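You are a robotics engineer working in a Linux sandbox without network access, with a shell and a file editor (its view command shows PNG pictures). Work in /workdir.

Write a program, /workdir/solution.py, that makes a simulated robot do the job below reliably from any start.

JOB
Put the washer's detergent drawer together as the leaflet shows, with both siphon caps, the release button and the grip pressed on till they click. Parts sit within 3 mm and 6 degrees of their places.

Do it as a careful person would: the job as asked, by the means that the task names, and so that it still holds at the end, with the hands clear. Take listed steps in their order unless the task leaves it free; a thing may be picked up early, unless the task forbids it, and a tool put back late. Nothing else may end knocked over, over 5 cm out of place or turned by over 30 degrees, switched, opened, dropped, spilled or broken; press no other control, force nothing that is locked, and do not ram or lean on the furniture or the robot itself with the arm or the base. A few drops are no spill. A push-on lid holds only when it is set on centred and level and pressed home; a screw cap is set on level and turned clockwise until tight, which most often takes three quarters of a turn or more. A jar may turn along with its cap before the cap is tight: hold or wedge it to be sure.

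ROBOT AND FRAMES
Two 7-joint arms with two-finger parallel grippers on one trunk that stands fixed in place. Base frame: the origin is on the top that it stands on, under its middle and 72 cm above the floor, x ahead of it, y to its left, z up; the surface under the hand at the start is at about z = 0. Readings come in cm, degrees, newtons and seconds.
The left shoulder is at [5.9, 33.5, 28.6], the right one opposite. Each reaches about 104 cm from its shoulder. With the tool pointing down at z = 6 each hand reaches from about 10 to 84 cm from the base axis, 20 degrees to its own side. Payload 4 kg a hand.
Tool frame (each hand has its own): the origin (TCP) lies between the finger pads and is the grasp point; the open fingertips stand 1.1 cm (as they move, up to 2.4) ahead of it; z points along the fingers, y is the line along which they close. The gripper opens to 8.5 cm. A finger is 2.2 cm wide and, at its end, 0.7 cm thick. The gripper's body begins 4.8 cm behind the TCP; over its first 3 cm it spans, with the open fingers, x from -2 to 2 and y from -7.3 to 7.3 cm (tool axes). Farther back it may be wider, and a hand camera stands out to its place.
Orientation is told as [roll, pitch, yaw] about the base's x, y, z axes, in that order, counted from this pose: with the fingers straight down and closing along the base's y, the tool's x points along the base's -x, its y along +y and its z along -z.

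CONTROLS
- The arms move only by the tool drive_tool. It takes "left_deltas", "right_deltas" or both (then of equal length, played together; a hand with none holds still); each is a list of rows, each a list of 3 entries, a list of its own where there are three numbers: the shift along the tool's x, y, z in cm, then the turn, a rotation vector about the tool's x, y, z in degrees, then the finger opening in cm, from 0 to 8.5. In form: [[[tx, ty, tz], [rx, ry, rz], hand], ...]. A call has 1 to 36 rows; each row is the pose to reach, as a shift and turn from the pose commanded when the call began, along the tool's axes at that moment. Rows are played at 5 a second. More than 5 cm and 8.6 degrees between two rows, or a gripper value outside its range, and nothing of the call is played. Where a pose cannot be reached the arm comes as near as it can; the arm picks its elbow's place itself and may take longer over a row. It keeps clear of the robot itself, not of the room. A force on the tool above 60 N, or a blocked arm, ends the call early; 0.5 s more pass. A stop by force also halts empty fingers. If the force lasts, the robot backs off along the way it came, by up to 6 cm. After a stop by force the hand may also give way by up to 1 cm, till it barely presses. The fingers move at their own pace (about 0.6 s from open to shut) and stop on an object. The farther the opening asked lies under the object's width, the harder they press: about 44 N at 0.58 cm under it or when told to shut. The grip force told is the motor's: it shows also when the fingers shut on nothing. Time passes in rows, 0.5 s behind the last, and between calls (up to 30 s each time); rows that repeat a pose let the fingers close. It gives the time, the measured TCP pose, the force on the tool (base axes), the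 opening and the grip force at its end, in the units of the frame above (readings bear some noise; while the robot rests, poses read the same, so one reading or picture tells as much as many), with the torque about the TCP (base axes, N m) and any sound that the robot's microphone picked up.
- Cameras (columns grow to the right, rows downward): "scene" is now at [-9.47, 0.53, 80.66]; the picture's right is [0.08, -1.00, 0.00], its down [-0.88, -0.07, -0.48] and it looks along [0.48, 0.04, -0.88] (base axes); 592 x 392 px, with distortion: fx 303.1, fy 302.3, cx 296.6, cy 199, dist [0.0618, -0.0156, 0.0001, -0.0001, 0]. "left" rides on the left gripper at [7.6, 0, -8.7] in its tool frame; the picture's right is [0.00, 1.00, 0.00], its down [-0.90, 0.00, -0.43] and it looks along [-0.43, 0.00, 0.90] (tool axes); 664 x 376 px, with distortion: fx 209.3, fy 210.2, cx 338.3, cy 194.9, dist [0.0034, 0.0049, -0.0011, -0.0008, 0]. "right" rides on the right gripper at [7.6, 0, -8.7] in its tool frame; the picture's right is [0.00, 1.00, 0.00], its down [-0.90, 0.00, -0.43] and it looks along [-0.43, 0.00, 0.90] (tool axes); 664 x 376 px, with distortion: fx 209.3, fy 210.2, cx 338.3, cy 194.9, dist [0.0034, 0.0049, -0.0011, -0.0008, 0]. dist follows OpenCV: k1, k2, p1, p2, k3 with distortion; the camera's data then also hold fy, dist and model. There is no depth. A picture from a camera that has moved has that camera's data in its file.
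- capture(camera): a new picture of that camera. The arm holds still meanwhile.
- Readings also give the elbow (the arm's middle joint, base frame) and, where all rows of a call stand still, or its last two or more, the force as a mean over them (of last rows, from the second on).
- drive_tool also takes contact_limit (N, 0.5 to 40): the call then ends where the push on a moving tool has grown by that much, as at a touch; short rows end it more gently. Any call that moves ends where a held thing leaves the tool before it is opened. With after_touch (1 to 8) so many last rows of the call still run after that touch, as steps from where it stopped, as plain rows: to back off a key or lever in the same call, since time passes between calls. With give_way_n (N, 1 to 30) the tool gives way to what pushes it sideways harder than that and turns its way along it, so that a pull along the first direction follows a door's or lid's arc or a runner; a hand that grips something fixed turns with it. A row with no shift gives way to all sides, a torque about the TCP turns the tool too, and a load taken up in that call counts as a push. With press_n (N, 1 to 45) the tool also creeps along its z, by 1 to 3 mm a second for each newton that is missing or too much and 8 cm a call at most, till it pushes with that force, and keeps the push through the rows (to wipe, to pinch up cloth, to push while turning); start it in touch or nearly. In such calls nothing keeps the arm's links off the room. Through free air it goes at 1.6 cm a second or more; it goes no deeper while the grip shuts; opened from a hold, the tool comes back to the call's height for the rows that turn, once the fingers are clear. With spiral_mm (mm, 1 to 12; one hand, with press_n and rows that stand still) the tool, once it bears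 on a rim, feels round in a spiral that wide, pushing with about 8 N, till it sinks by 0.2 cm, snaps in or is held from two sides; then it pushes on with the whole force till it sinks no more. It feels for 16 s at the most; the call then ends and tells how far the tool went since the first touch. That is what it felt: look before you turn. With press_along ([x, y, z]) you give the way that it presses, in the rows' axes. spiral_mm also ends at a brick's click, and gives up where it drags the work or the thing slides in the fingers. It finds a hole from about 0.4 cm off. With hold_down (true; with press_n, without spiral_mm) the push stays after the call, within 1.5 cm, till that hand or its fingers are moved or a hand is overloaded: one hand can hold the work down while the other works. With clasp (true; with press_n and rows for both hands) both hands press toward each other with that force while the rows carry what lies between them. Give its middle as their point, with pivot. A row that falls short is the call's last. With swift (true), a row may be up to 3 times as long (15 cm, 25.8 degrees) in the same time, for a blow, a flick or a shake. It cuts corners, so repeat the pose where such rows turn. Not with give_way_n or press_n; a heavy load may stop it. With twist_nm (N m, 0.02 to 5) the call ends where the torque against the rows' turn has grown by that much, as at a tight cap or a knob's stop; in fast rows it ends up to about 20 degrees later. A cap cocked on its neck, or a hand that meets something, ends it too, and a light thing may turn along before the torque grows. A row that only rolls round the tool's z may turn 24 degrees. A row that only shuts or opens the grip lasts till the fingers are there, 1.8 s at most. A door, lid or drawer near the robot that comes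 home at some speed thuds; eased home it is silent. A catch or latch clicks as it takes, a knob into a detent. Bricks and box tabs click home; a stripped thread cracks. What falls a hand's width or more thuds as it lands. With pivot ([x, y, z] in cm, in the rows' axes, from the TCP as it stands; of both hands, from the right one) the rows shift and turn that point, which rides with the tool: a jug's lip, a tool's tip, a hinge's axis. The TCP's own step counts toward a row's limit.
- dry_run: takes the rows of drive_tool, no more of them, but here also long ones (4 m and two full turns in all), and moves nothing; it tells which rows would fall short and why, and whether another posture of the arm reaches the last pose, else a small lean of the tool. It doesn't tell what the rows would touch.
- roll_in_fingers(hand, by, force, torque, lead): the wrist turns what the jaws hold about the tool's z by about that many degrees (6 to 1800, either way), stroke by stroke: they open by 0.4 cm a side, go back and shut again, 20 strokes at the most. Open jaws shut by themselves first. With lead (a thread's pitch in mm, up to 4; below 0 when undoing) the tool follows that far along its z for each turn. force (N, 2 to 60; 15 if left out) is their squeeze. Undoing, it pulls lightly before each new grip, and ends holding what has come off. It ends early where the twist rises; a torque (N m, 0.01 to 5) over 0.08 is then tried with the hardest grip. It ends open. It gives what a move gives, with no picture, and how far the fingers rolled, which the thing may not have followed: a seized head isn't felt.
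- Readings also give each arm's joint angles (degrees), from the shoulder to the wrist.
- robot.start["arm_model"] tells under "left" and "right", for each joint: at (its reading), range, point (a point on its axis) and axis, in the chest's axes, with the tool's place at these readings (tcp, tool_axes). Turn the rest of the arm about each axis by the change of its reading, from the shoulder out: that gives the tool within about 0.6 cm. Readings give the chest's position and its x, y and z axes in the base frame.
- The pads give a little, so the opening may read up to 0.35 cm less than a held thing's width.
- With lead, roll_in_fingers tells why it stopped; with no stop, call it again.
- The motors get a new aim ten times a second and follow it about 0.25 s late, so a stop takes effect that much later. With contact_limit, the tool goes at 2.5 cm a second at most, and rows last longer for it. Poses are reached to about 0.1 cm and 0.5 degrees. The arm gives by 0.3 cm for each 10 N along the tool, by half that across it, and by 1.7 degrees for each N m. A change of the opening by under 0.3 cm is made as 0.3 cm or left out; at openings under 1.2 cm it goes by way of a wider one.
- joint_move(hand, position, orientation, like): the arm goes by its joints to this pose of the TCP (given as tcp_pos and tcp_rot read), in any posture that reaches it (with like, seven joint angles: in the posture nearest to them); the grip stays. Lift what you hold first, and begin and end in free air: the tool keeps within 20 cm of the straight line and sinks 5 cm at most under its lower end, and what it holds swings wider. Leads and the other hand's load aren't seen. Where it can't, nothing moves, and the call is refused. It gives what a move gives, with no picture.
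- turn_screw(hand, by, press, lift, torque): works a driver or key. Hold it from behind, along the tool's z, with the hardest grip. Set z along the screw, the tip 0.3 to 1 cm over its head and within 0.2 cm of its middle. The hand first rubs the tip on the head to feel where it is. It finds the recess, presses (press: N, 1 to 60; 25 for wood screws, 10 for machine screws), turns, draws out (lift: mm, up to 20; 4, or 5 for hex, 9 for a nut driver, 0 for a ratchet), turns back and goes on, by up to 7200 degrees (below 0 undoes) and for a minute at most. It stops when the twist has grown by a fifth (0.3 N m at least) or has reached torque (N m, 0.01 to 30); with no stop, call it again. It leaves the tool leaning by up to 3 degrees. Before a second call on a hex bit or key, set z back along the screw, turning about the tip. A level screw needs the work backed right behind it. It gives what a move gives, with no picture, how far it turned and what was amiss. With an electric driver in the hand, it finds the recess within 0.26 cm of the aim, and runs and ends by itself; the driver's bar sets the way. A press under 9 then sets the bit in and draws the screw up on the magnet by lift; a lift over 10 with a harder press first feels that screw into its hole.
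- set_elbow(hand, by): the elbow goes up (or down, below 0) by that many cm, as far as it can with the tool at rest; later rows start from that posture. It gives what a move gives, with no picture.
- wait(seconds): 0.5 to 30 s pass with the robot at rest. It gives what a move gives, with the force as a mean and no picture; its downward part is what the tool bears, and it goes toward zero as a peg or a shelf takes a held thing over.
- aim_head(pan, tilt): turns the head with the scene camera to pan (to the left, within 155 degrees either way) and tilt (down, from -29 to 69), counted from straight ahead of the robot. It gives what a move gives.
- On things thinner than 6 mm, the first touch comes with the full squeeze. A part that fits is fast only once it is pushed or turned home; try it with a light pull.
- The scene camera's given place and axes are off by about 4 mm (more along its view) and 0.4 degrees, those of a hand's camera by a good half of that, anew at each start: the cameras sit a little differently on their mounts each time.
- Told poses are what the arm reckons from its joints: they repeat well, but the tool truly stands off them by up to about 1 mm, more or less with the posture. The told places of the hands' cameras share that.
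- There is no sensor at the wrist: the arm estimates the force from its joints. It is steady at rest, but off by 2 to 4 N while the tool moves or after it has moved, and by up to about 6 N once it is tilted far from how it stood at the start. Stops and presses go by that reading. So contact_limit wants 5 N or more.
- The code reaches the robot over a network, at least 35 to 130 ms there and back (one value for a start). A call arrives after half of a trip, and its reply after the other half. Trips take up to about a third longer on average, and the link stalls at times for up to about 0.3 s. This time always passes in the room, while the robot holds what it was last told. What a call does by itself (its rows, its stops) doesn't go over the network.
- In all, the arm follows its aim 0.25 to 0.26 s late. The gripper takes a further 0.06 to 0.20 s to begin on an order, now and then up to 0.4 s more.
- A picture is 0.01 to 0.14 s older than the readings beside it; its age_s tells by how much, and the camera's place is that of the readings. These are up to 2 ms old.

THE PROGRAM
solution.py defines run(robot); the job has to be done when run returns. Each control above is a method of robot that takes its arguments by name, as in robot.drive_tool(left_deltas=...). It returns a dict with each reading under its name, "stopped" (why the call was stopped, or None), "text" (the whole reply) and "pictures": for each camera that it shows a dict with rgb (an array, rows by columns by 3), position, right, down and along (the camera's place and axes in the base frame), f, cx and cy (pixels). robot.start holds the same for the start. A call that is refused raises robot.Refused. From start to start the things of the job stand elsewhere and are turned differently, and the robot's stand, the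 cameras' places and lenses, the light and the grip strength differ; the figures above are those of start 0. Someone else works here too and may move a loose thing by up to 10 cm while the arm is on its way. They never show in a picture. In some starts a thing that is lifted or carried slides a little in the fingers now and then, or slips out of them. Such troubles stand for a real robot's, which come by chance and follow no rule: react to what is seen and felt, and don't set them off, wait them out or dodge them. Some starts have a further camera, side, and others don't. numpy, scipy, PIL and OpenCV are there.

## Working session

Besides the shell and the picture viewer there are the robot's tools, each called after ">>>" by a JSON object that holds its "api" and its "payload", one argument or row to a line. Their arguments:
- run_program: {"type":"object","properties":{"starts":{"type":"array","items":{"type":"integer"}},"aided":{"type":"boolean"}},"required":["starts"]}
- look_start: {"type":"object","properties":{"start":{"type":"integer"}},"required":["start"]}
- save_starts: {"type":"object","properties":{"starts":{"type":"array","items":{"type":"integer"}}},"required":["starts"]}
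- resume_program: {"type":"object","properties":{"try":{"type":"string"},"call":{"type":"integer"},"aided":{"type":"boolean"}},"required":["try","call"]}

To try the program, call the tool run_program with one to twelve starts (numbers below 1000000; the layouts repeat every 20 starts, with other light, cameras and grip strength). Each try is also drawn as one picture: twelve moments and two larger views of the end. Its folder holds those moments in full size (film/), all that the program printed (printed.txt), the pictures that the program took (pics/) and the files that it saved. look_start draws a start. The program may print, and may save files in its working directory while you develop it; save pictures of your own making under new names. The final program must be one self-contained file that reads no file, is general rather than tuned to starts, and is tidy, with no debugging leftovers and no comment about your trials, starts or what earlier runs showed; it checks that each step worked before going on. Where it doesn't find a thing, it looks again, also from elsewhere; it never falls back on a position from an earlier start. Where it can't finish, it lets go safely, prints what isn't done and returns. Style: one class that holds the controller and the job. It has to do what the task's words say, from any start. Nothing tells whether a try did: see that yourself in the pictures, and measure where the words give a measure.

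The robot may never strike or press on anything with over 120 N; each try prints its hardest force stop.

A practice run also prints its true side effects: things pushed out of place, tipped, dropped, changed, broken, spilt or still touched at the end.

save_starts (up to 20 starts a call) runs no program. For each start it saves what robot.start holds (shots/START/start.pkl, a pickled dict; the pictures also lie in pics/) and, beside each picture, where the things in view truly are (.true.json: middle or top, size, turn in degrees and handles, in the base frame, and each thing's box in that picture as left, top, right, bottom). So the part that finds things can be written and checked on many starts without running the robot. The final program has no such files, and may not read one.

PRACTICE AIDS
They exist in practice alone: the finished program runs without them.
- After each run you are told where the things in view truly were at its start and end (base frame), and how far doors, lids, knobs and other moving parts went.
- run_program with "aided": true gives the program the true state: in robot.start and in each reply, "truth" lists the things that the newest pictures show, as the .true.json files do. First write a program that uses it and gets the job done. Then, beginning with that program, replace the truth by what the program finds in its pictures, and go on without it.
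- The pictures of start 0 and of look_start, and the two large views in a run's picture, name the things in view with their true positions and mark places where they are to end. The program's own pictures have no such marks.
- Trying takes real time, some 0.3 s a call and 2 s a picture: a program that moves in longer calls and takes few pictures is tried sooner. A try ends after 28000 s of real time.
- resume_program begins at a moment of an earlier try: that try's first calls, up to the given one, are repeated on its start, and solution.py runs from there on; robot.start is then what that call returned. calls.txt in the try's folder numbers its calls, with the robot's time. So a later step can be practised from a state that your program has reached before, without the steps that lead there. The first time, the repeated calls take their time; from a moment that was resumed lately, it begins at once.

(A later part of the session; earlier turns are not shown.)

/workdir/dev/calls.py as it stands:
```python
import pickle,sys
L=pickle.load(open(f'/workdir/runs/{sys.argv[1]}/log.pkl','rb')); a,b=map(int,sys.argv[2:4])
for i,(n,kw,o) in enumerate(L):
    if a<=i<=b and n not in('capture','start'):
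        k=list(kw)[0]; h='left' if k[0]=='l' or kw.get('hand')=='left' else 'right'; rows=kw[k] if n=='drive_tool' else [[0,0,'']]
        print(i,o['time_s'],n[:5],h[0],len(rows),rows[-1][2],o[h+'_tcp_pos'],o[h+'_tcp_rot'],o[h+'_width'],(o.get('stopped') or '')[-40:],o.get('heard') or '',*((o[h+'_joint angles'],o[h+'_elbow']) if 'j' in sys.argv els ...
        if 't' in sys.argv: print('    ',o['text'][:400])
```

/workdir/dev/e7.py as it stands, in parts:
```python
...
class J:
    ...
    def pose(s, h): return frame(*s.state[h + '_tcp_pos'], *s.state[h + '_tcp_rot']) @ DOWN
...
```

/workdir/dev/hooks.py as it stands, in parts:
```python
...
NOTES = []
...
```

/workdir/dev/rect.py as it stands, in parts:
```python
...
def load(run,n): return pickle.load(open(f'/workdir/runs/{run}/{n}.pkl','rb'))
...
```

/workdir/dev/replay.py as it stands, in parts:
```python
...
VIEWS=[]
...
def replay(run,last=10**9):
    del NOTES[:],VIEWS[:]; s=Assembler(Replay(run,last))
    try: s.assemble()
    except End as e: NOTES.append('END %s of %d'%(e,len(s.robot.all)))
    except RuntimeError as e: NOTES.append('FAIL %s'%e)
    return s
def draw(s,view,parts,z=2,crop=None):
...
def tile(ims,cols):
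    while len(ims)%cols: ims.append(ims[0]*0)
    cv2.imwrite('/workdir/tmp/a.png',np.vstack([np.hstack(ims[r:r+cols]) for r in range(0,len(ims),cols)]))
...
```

```bash
cd /workdir && cat > dev/t9.py <<'E'
__name__='x'
exec(open('/workdir/dev/replay.py').read())
ims=[]
for run,last,k in (('015_start57',258,7),('015_start65',116,3)):
    s=replay(run,last); p=s.parts[k]; print(NOTES[-4:])
    for v in VIEWS[-2:]:
        ims.append(draw(s,v,[],4,(p.pose[:3,3]+(0,0,1.5),400,400))); ims.append(draw(s,v,[p],4,(p.pose[:3,3]+(0,0,1.5),400,400)))
tile(ims,4)
E
grep -A22 "== done prewash" runs/015_start65/notes.txt | cut -c1-150; python3 dev/t9.py
```

```text
167.3 #100 == done prewash insert
174.4 #104 locate blue siphon cap 1 0.33 [40.96 21.46  0.9   0.    0.    0.49]
178.7 #107 feel False [ 0.04 -0.03  0.03] 
186.8 #114 held blue siphon cap 0.37 [-0.23 -0.    0.25  0.    1.38  0.  ] body 0.64 off [-0.01  0.14  6.29 -0.   -1.73 -0.  ]
189.7 #116 feel False [-0.02  0.04 -0.  ] 
189.7 #118 held blue siphon cap 0.33 [-0.11  0.    0.19  0.    0.18 -0.  ] body 0.63 off [ 0.05 -0.04  4.41  0.16  1.18 -0.05]
192.7 #120 feel True [-0.03 -0.04  0.3 ] 
195.0 #123 feel False [ 0.04  0.01 -0.  ] 
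195.0 #125 held blue siphon cap 0.33 [-0.19 -0.    0.23  0.    0.72 -0.  ] body 0.62 off [-0.01 -0.02  4.37  0.17 -0.42 -0.01]
198.1 #127 feel True [ 0.02 -0.03  0.25] 
200.3 #130 feel False [ 0.01  0.06 -0.02] 
200.3 #132 held blue siphon cap 0.32 [-0.11  0.    0.19  0.   -0.51 -0.  ] body 0.63 off [0.   0.03 4.44 0.06 1.3  0.15]
203.2 #134 feel True [ 0.05 -0.01  0.45] 
205.4 #137 feel False [-0.04 -0.01 -0.03] 
205.4 #139 held blue siphon cap 0.3 [-0.16 -0.    0.22  0.   -0.31 -0.  ] body 0.63 off [-0.06 -0.01  4.34  0.28 -0.22 -0.47]
208.3 #141 feel False [ 0.02 -0.04  0.04] 
210.6 #142 feel True [-0.03 -0.03  0.55] 
216.5 #146 feel True [0.05 0.07 0.61] 
219.8 #148 pressed blue siphon cap
221.5 #151 check blue siphon cap 0.32 [ 0.01 -0.    0.    0.09 -0.1  -0.21]
222.8 #152 == done blue siphon cap
228.9 #156 locate yellow siphon cap 1 0.6 [41.01  4.75  0.9   0.    0.   -1.06]
234.0 #159 feel False [-0.04 -0.03 -0.05] 
Trouble: the liquid gate is not in the fingers.
['364.0 #254 held release button 0.41 [ 0.04 -0.   -0.05  0.   -0.59 -0.  ] body 0.66 off [-0.03  0.04  4.96  0.11  0.62  0.1 ]', '367.1 #256 feel False [-0.03 -0.01 -0.03] ', '367.1 #258 held release button 0.39 [  1.06  -0.    -0.8   -0.   -10.6   -0.  ] body 0.64 off [ 0.37 -0.03  2.88 -0.24  9.98  0.46]', 'END 259 of 325']
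['178.7 #107 feel False [ 0.04 -0.03  0.03] ', '186.8 #114 held blue siphon cap 0.37 [-0.23 -0.    0.25  0.    1.38  0.  ] body 0.64 off [-0.01  0.14  6.29 -0.   -1.73 -0.  ]', '189.7 #116 feel False [-0.02  0.04 -0.  ] ', 'END 117 of 384']
```

View /workdir/tmp/a.png

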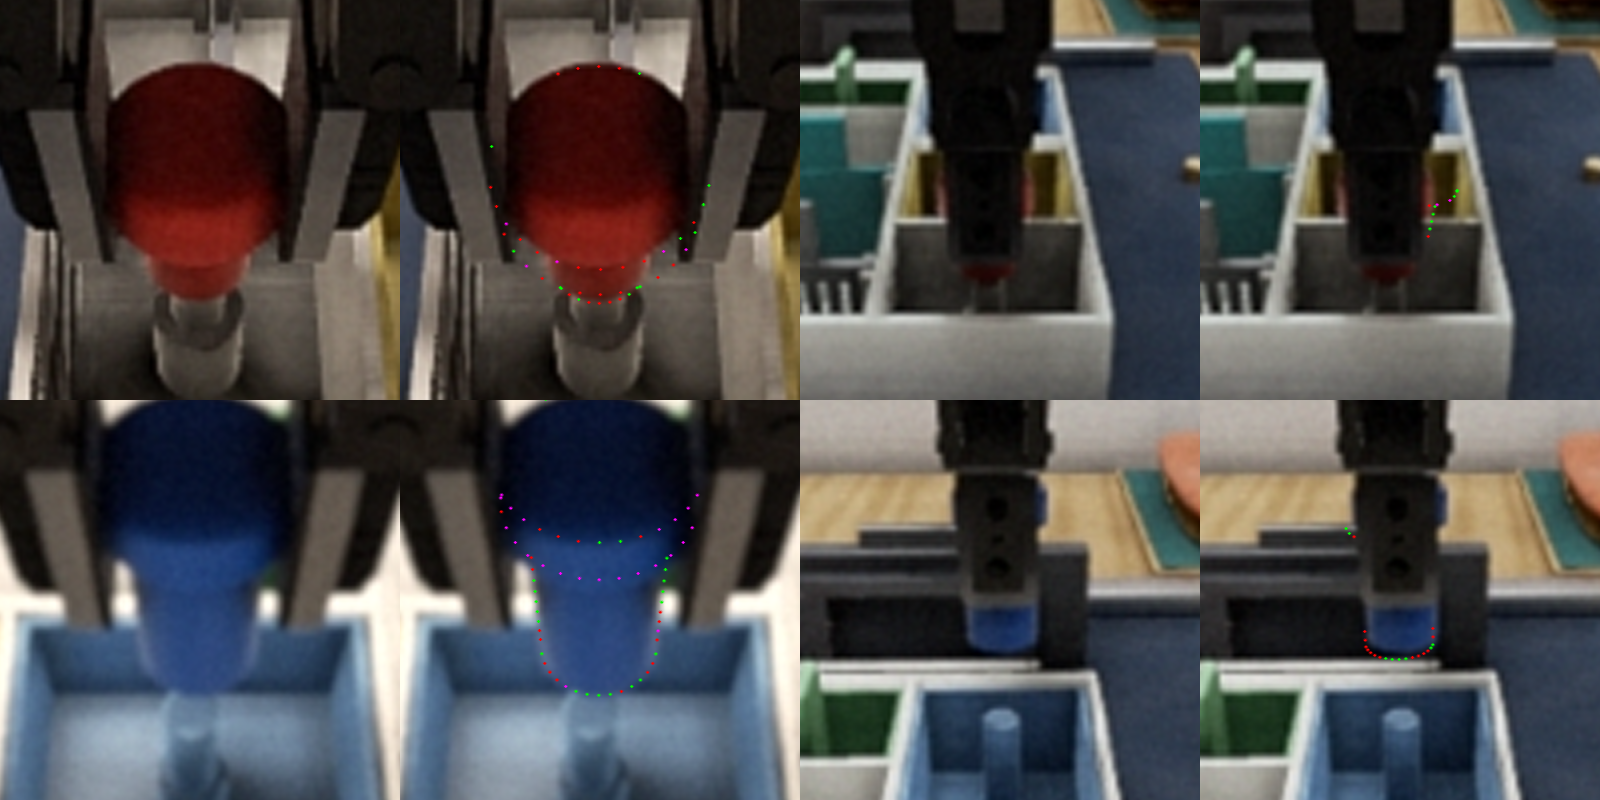

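```bash
cd /workdir && python3 dev/calls.py 015_start57 175 181; echo; python3 dev/calls.py 015_start63 183 190; echo; python3 dev/calls.py 015_start65 308 315; grep -A7 "RAISED the liquid gate is not" runs/015_start57/notes.txt | cut -c1-150;  grep -A6 "RAISED the front is not" runs/015_start65/notes.txt | cut -c1-150; grep -A12 "RAISED the liquid gate is not" runs/015_start63/notes.txt | cut -c1-150
```

```text
175 264.9 drive l 1 1.9 [30.51, -13.99, 10.28] [0.0, -0.1, 179.9] 1.88  
176 267.4 drive l 9 1.9 [30.52, -13.99, 6.23] [0.0, -0.1, 179.8] 1.88  
177 269.1 drive l 4 0.0 [30.55, -13.96, 6.29] [0.0, -0.1, 179.8] 0.4  
178 270.2 drive l 2 0.0 [30.56, -14.02, 8.24] [0.0, -0.1, 179.9] 0.4  
179 271.3 drive l 2 0.0 [30.49, -13.91, 14.26] [0.0, -0.1, 179.9] 0.0 e commanded pose is now the measured one 
180 272.7 drive l 3 0.7 [30.48, -13.91, 14.26] [0.0, -0.1, 179.9] 0.8  
181 273.7 drive l 2 0.7 [30.47, -13.86, 18.98] [0.1, -0.1, 179.9] 0.8  

183 266.6 drive l 1 1.9 [30.57, -14.03, 10.27] [-0.1, -0.2, 179.7] 1.87  
184 269.0 drive l 9 1.9 [30.49, -14.02, 6.27] [0.3, 0.0, 179.7] 1.87  
185 270.7 drive l 4 0.0 [30.51, -13.97, 6.26] [0.1, 0.1, 179.8] 0.41  
186 271.9 drive l 3 0.0 [30.47, -13.98, 8.31] [0.3, 0.1, 179.7] 0.41  
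187 272.8 drive l 2 0.0 [30.47, -13.98, 14.33] [0.3, 0.0, 179.7] 0.41  
188 274.7 drive l 7 0.0 [24.04, 11.07, 14.17] [0.2, 0.2, -179.8] 0.0 e commanded pose is now the measured one 
189 276.0 drive l 3 0.7 [24.07, 11.02, 14.18] [0.1, 0.1, -179.8] 0.82  
190 277.0 drive l 2 0.7 [24.06, 10.98, 19.02] [0.2, 0.2, -179.8] 0.82  

309 404.7 drive l 2 2.9 [26.36, 33.57, 11.74] [-0.2, -15.2, 179.8] 2.92  
310 405.4 drive l 1 2.9 [26.25, 33.56, 11.43] [-0.2, -15.2, 179.8] 2.92  
311 407.0 drive l 5 2.9 [26.29, 33.52, 9.24] [-0.1, -15.2, -179.6] 2.92  
312 408.8 drive l 4 0.0 [26.29, 33.52, 9.25] [-0.2, -15.2, -179.6] 1.39  
313 410.0 drive l 2 0.0 [26.25, 33.5, 11.27] [-0.1, -15.2, -179.6] 0.0 e commanded pose is now the measured one 
314 411.3 drive l 3 0.7 [26.25, 33.5, 11.26] [-0.1, -15.2, -179.6] 0.8  
315 412.3 drive l 2 0.7 [26.23, 33.47, 19.01] [-0.1, -15.0, -179.6] 0.8  
271.3 #179 put_on RAISED the liquid gate is not in the fingers
281.3 #187 locate liquid gate 3 0.52 [ 30.71 -14.02   0.9    0.     0.     0.72]
285.6 #190 locate liquid gate 1 0.62 [ 30.62 -13.93   0.9    0.     0.     0.92]
290.9 #193 feel False [ 0.03 -0.04  0.01] 
299.2 #200 held liquid gate 0.75 [ 0.05 -0.    0.42  0.   -0.58 -0.  ] body 0.61 off [-0.1  -0.02  7.13  0.02  0.4   0.35]
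302.0 #202 feel False [-0.05 -0.02  0.  ] 
302.0 #204 held liquid gate 0.73 [ 0.05 -0.    0.39  0.   -0.65 -0.  ] body 0.6 off [-0.05 -0.    5.43  0.16  0.03 -0.1 ]
304.9 #206 feel False [ 0.03  0.02 -0.03] 
410.0 #313 put_on RAISED the front is not in the fingers
417.3 #321 locate front 3 0.46 [26.22 33.01  0.9   0.    0.   -0.14]
424.7 #324 locate front 1 0.45 [26.2  32.94  0.9   0.    0.    0.12]
429.0 #327 feel False [ 0.   -0.01 -0.05] 
436.9 #334 held front 0.64 [-0.04  0.   -0.07  0.    0.14 -0.  ] body 0.57 off [-0.03  0.04  9.98  0.36 -0.37  0.8 ]
441.0 #336 feel False [-0.   -0.03 -0.01] 
441.0 #338 held front 0.66 [-0.05  0.   -0.01  0.    0.37 -0.  ] body 0.55 off [-0.    0.06  5.52  0.17 -0.06 -0.55]
274.7 #188 put_on RAISED the liquid gate is not in the fingers
282.4 #196 locate liquid gate 3 0.18 None
291.7 #204 locate liquid gate 4 0.28 [ 27.7   -2.2    0.9    0.     0.   -83.73]
297.2 #207 locate liquid gate 1 0.23 [ 28.2   -3.15   0.9    0.     0.   -87.5 ]
300.3 #211 locate liquid gate 1 0.22 [ 28.18  -4.42   0.9    0.     0.   -87.41]
303.5 #215 locate liquid gate 1 0.21 [26.9  -2.74  0.9   0.    0.    0.44]
308.7 #219 locate liquid gate 1 0.23 [29.91 -1.75  0.9   0.    0.   88.79]
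314.0 #223 locate liquid gate 1 0.18 None
314.0 #223 put_on RAISED the liquid gate can't be measured
323.5 #231 locate liquid gate 3 0.18 None
333.5 #239 locate liquid gate 4 0.22 [29.38 -2.97  0.9   0.    0.    2.63]
339.4 #242 locate liquid gate 1 0.18 None
348.3 #249 locate liquid gate 3 0.18 None
```

```bash
cd /workdir && python3 - <<'E'
import pickle,glob,cv2,numpy as np
f=sorted(glob.glob('shots/*/start.pkl'))[0]; s=pickle.load(open(f,'rb'))
m=s['arm_model']['left']
print(type(m), [j['range'] for j in (m['joints'] if isinstance(m,dict) and 'joints' in m else [v for v in m.values() if isinstance(v,dict)])])
fs=sorted(glob.glob('runs/015_start63/film/*.png')); print([x.split('/')[-1] for x in fs]); ims=[cv2.imread(fs[i]) for i in (2,8)]; print(ims[0].shape)
cv2.imwrite('tmp/a.png',np.hstack(ims))
E
```

```text
<class 'dict'> []
['00_0s.png', '01_32s.png', '02_55s.png', '03_79s.png', '04_102s.png', '05_122s.png', '06_155s.png', '07_182s.png', '08_226s.png', '09_285s.png', '10_334s.png', '11_403s.png']
(400, 640, 3)
```

View /workdir/tmp/a.png

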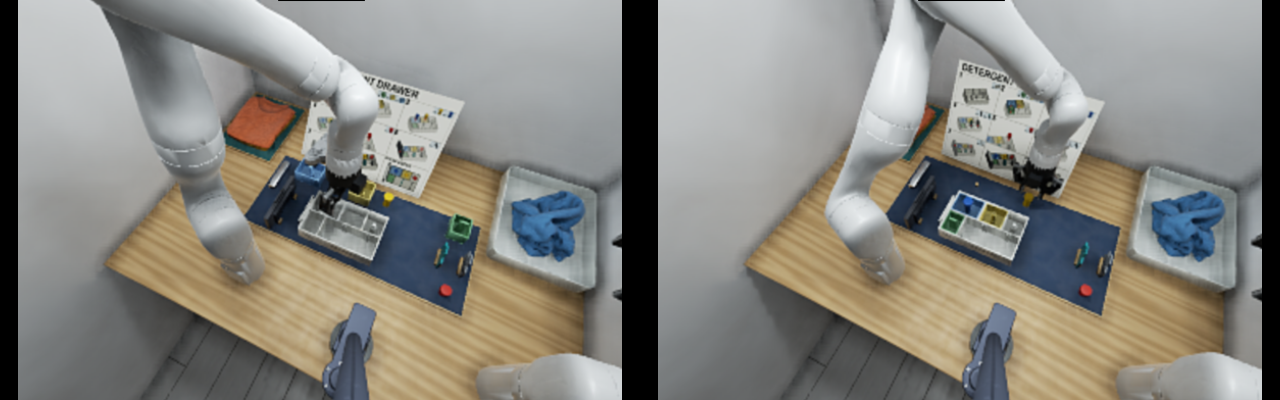

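```bash
cd /workdir && python3 - <<'E'
import pickle,glob,cv2,numpy as np
f=sorted(glob.glob('shots/*/start.pkl'))[0]; s=pickle.load(open(f,'rb'))
for h in ('left','right'):
    m=s['arm_model'][h]; print({k:(v if k in('range',) else '') for k,v in m.items()})
L=pickle.load(open('runs/015_start63/log.pkl','rb'))
ims=[cv2.imdecode(o['pictures']['right']['png'],1)[::-1,::-1,::-1] for n,kw,o in L if n=='capture' and kw['camera']=='right']
print(len(ims)); cv2.imwrite('tmp/a.png',np.hstack([ims[4],ims[8]]))
E
```

```text
{'at': '', 'range': [[-175.0, 175.0], [-126.0, 126.0], [-175.0, 175.0], [2.0, 145.0], [-175.0, 175.0], [-117.0, 117.0], [-175.0, 175.0]], 'point': '', 'axis': '', 'slides': '', 'tcp': '', 'tool_axes': ''}
{'at': '', 'range': [[-175.0, 175.0], [-126.0, 126.0], [-175.0, 175.0], [2.0, 145.0], [-175.0, 175.0], [-117.0, 117.0], [-175.0, 175.0]], 'point': '', 'axis': '', 'slides': '', 'tcp': '', 'tool_axes': ''}
18
```

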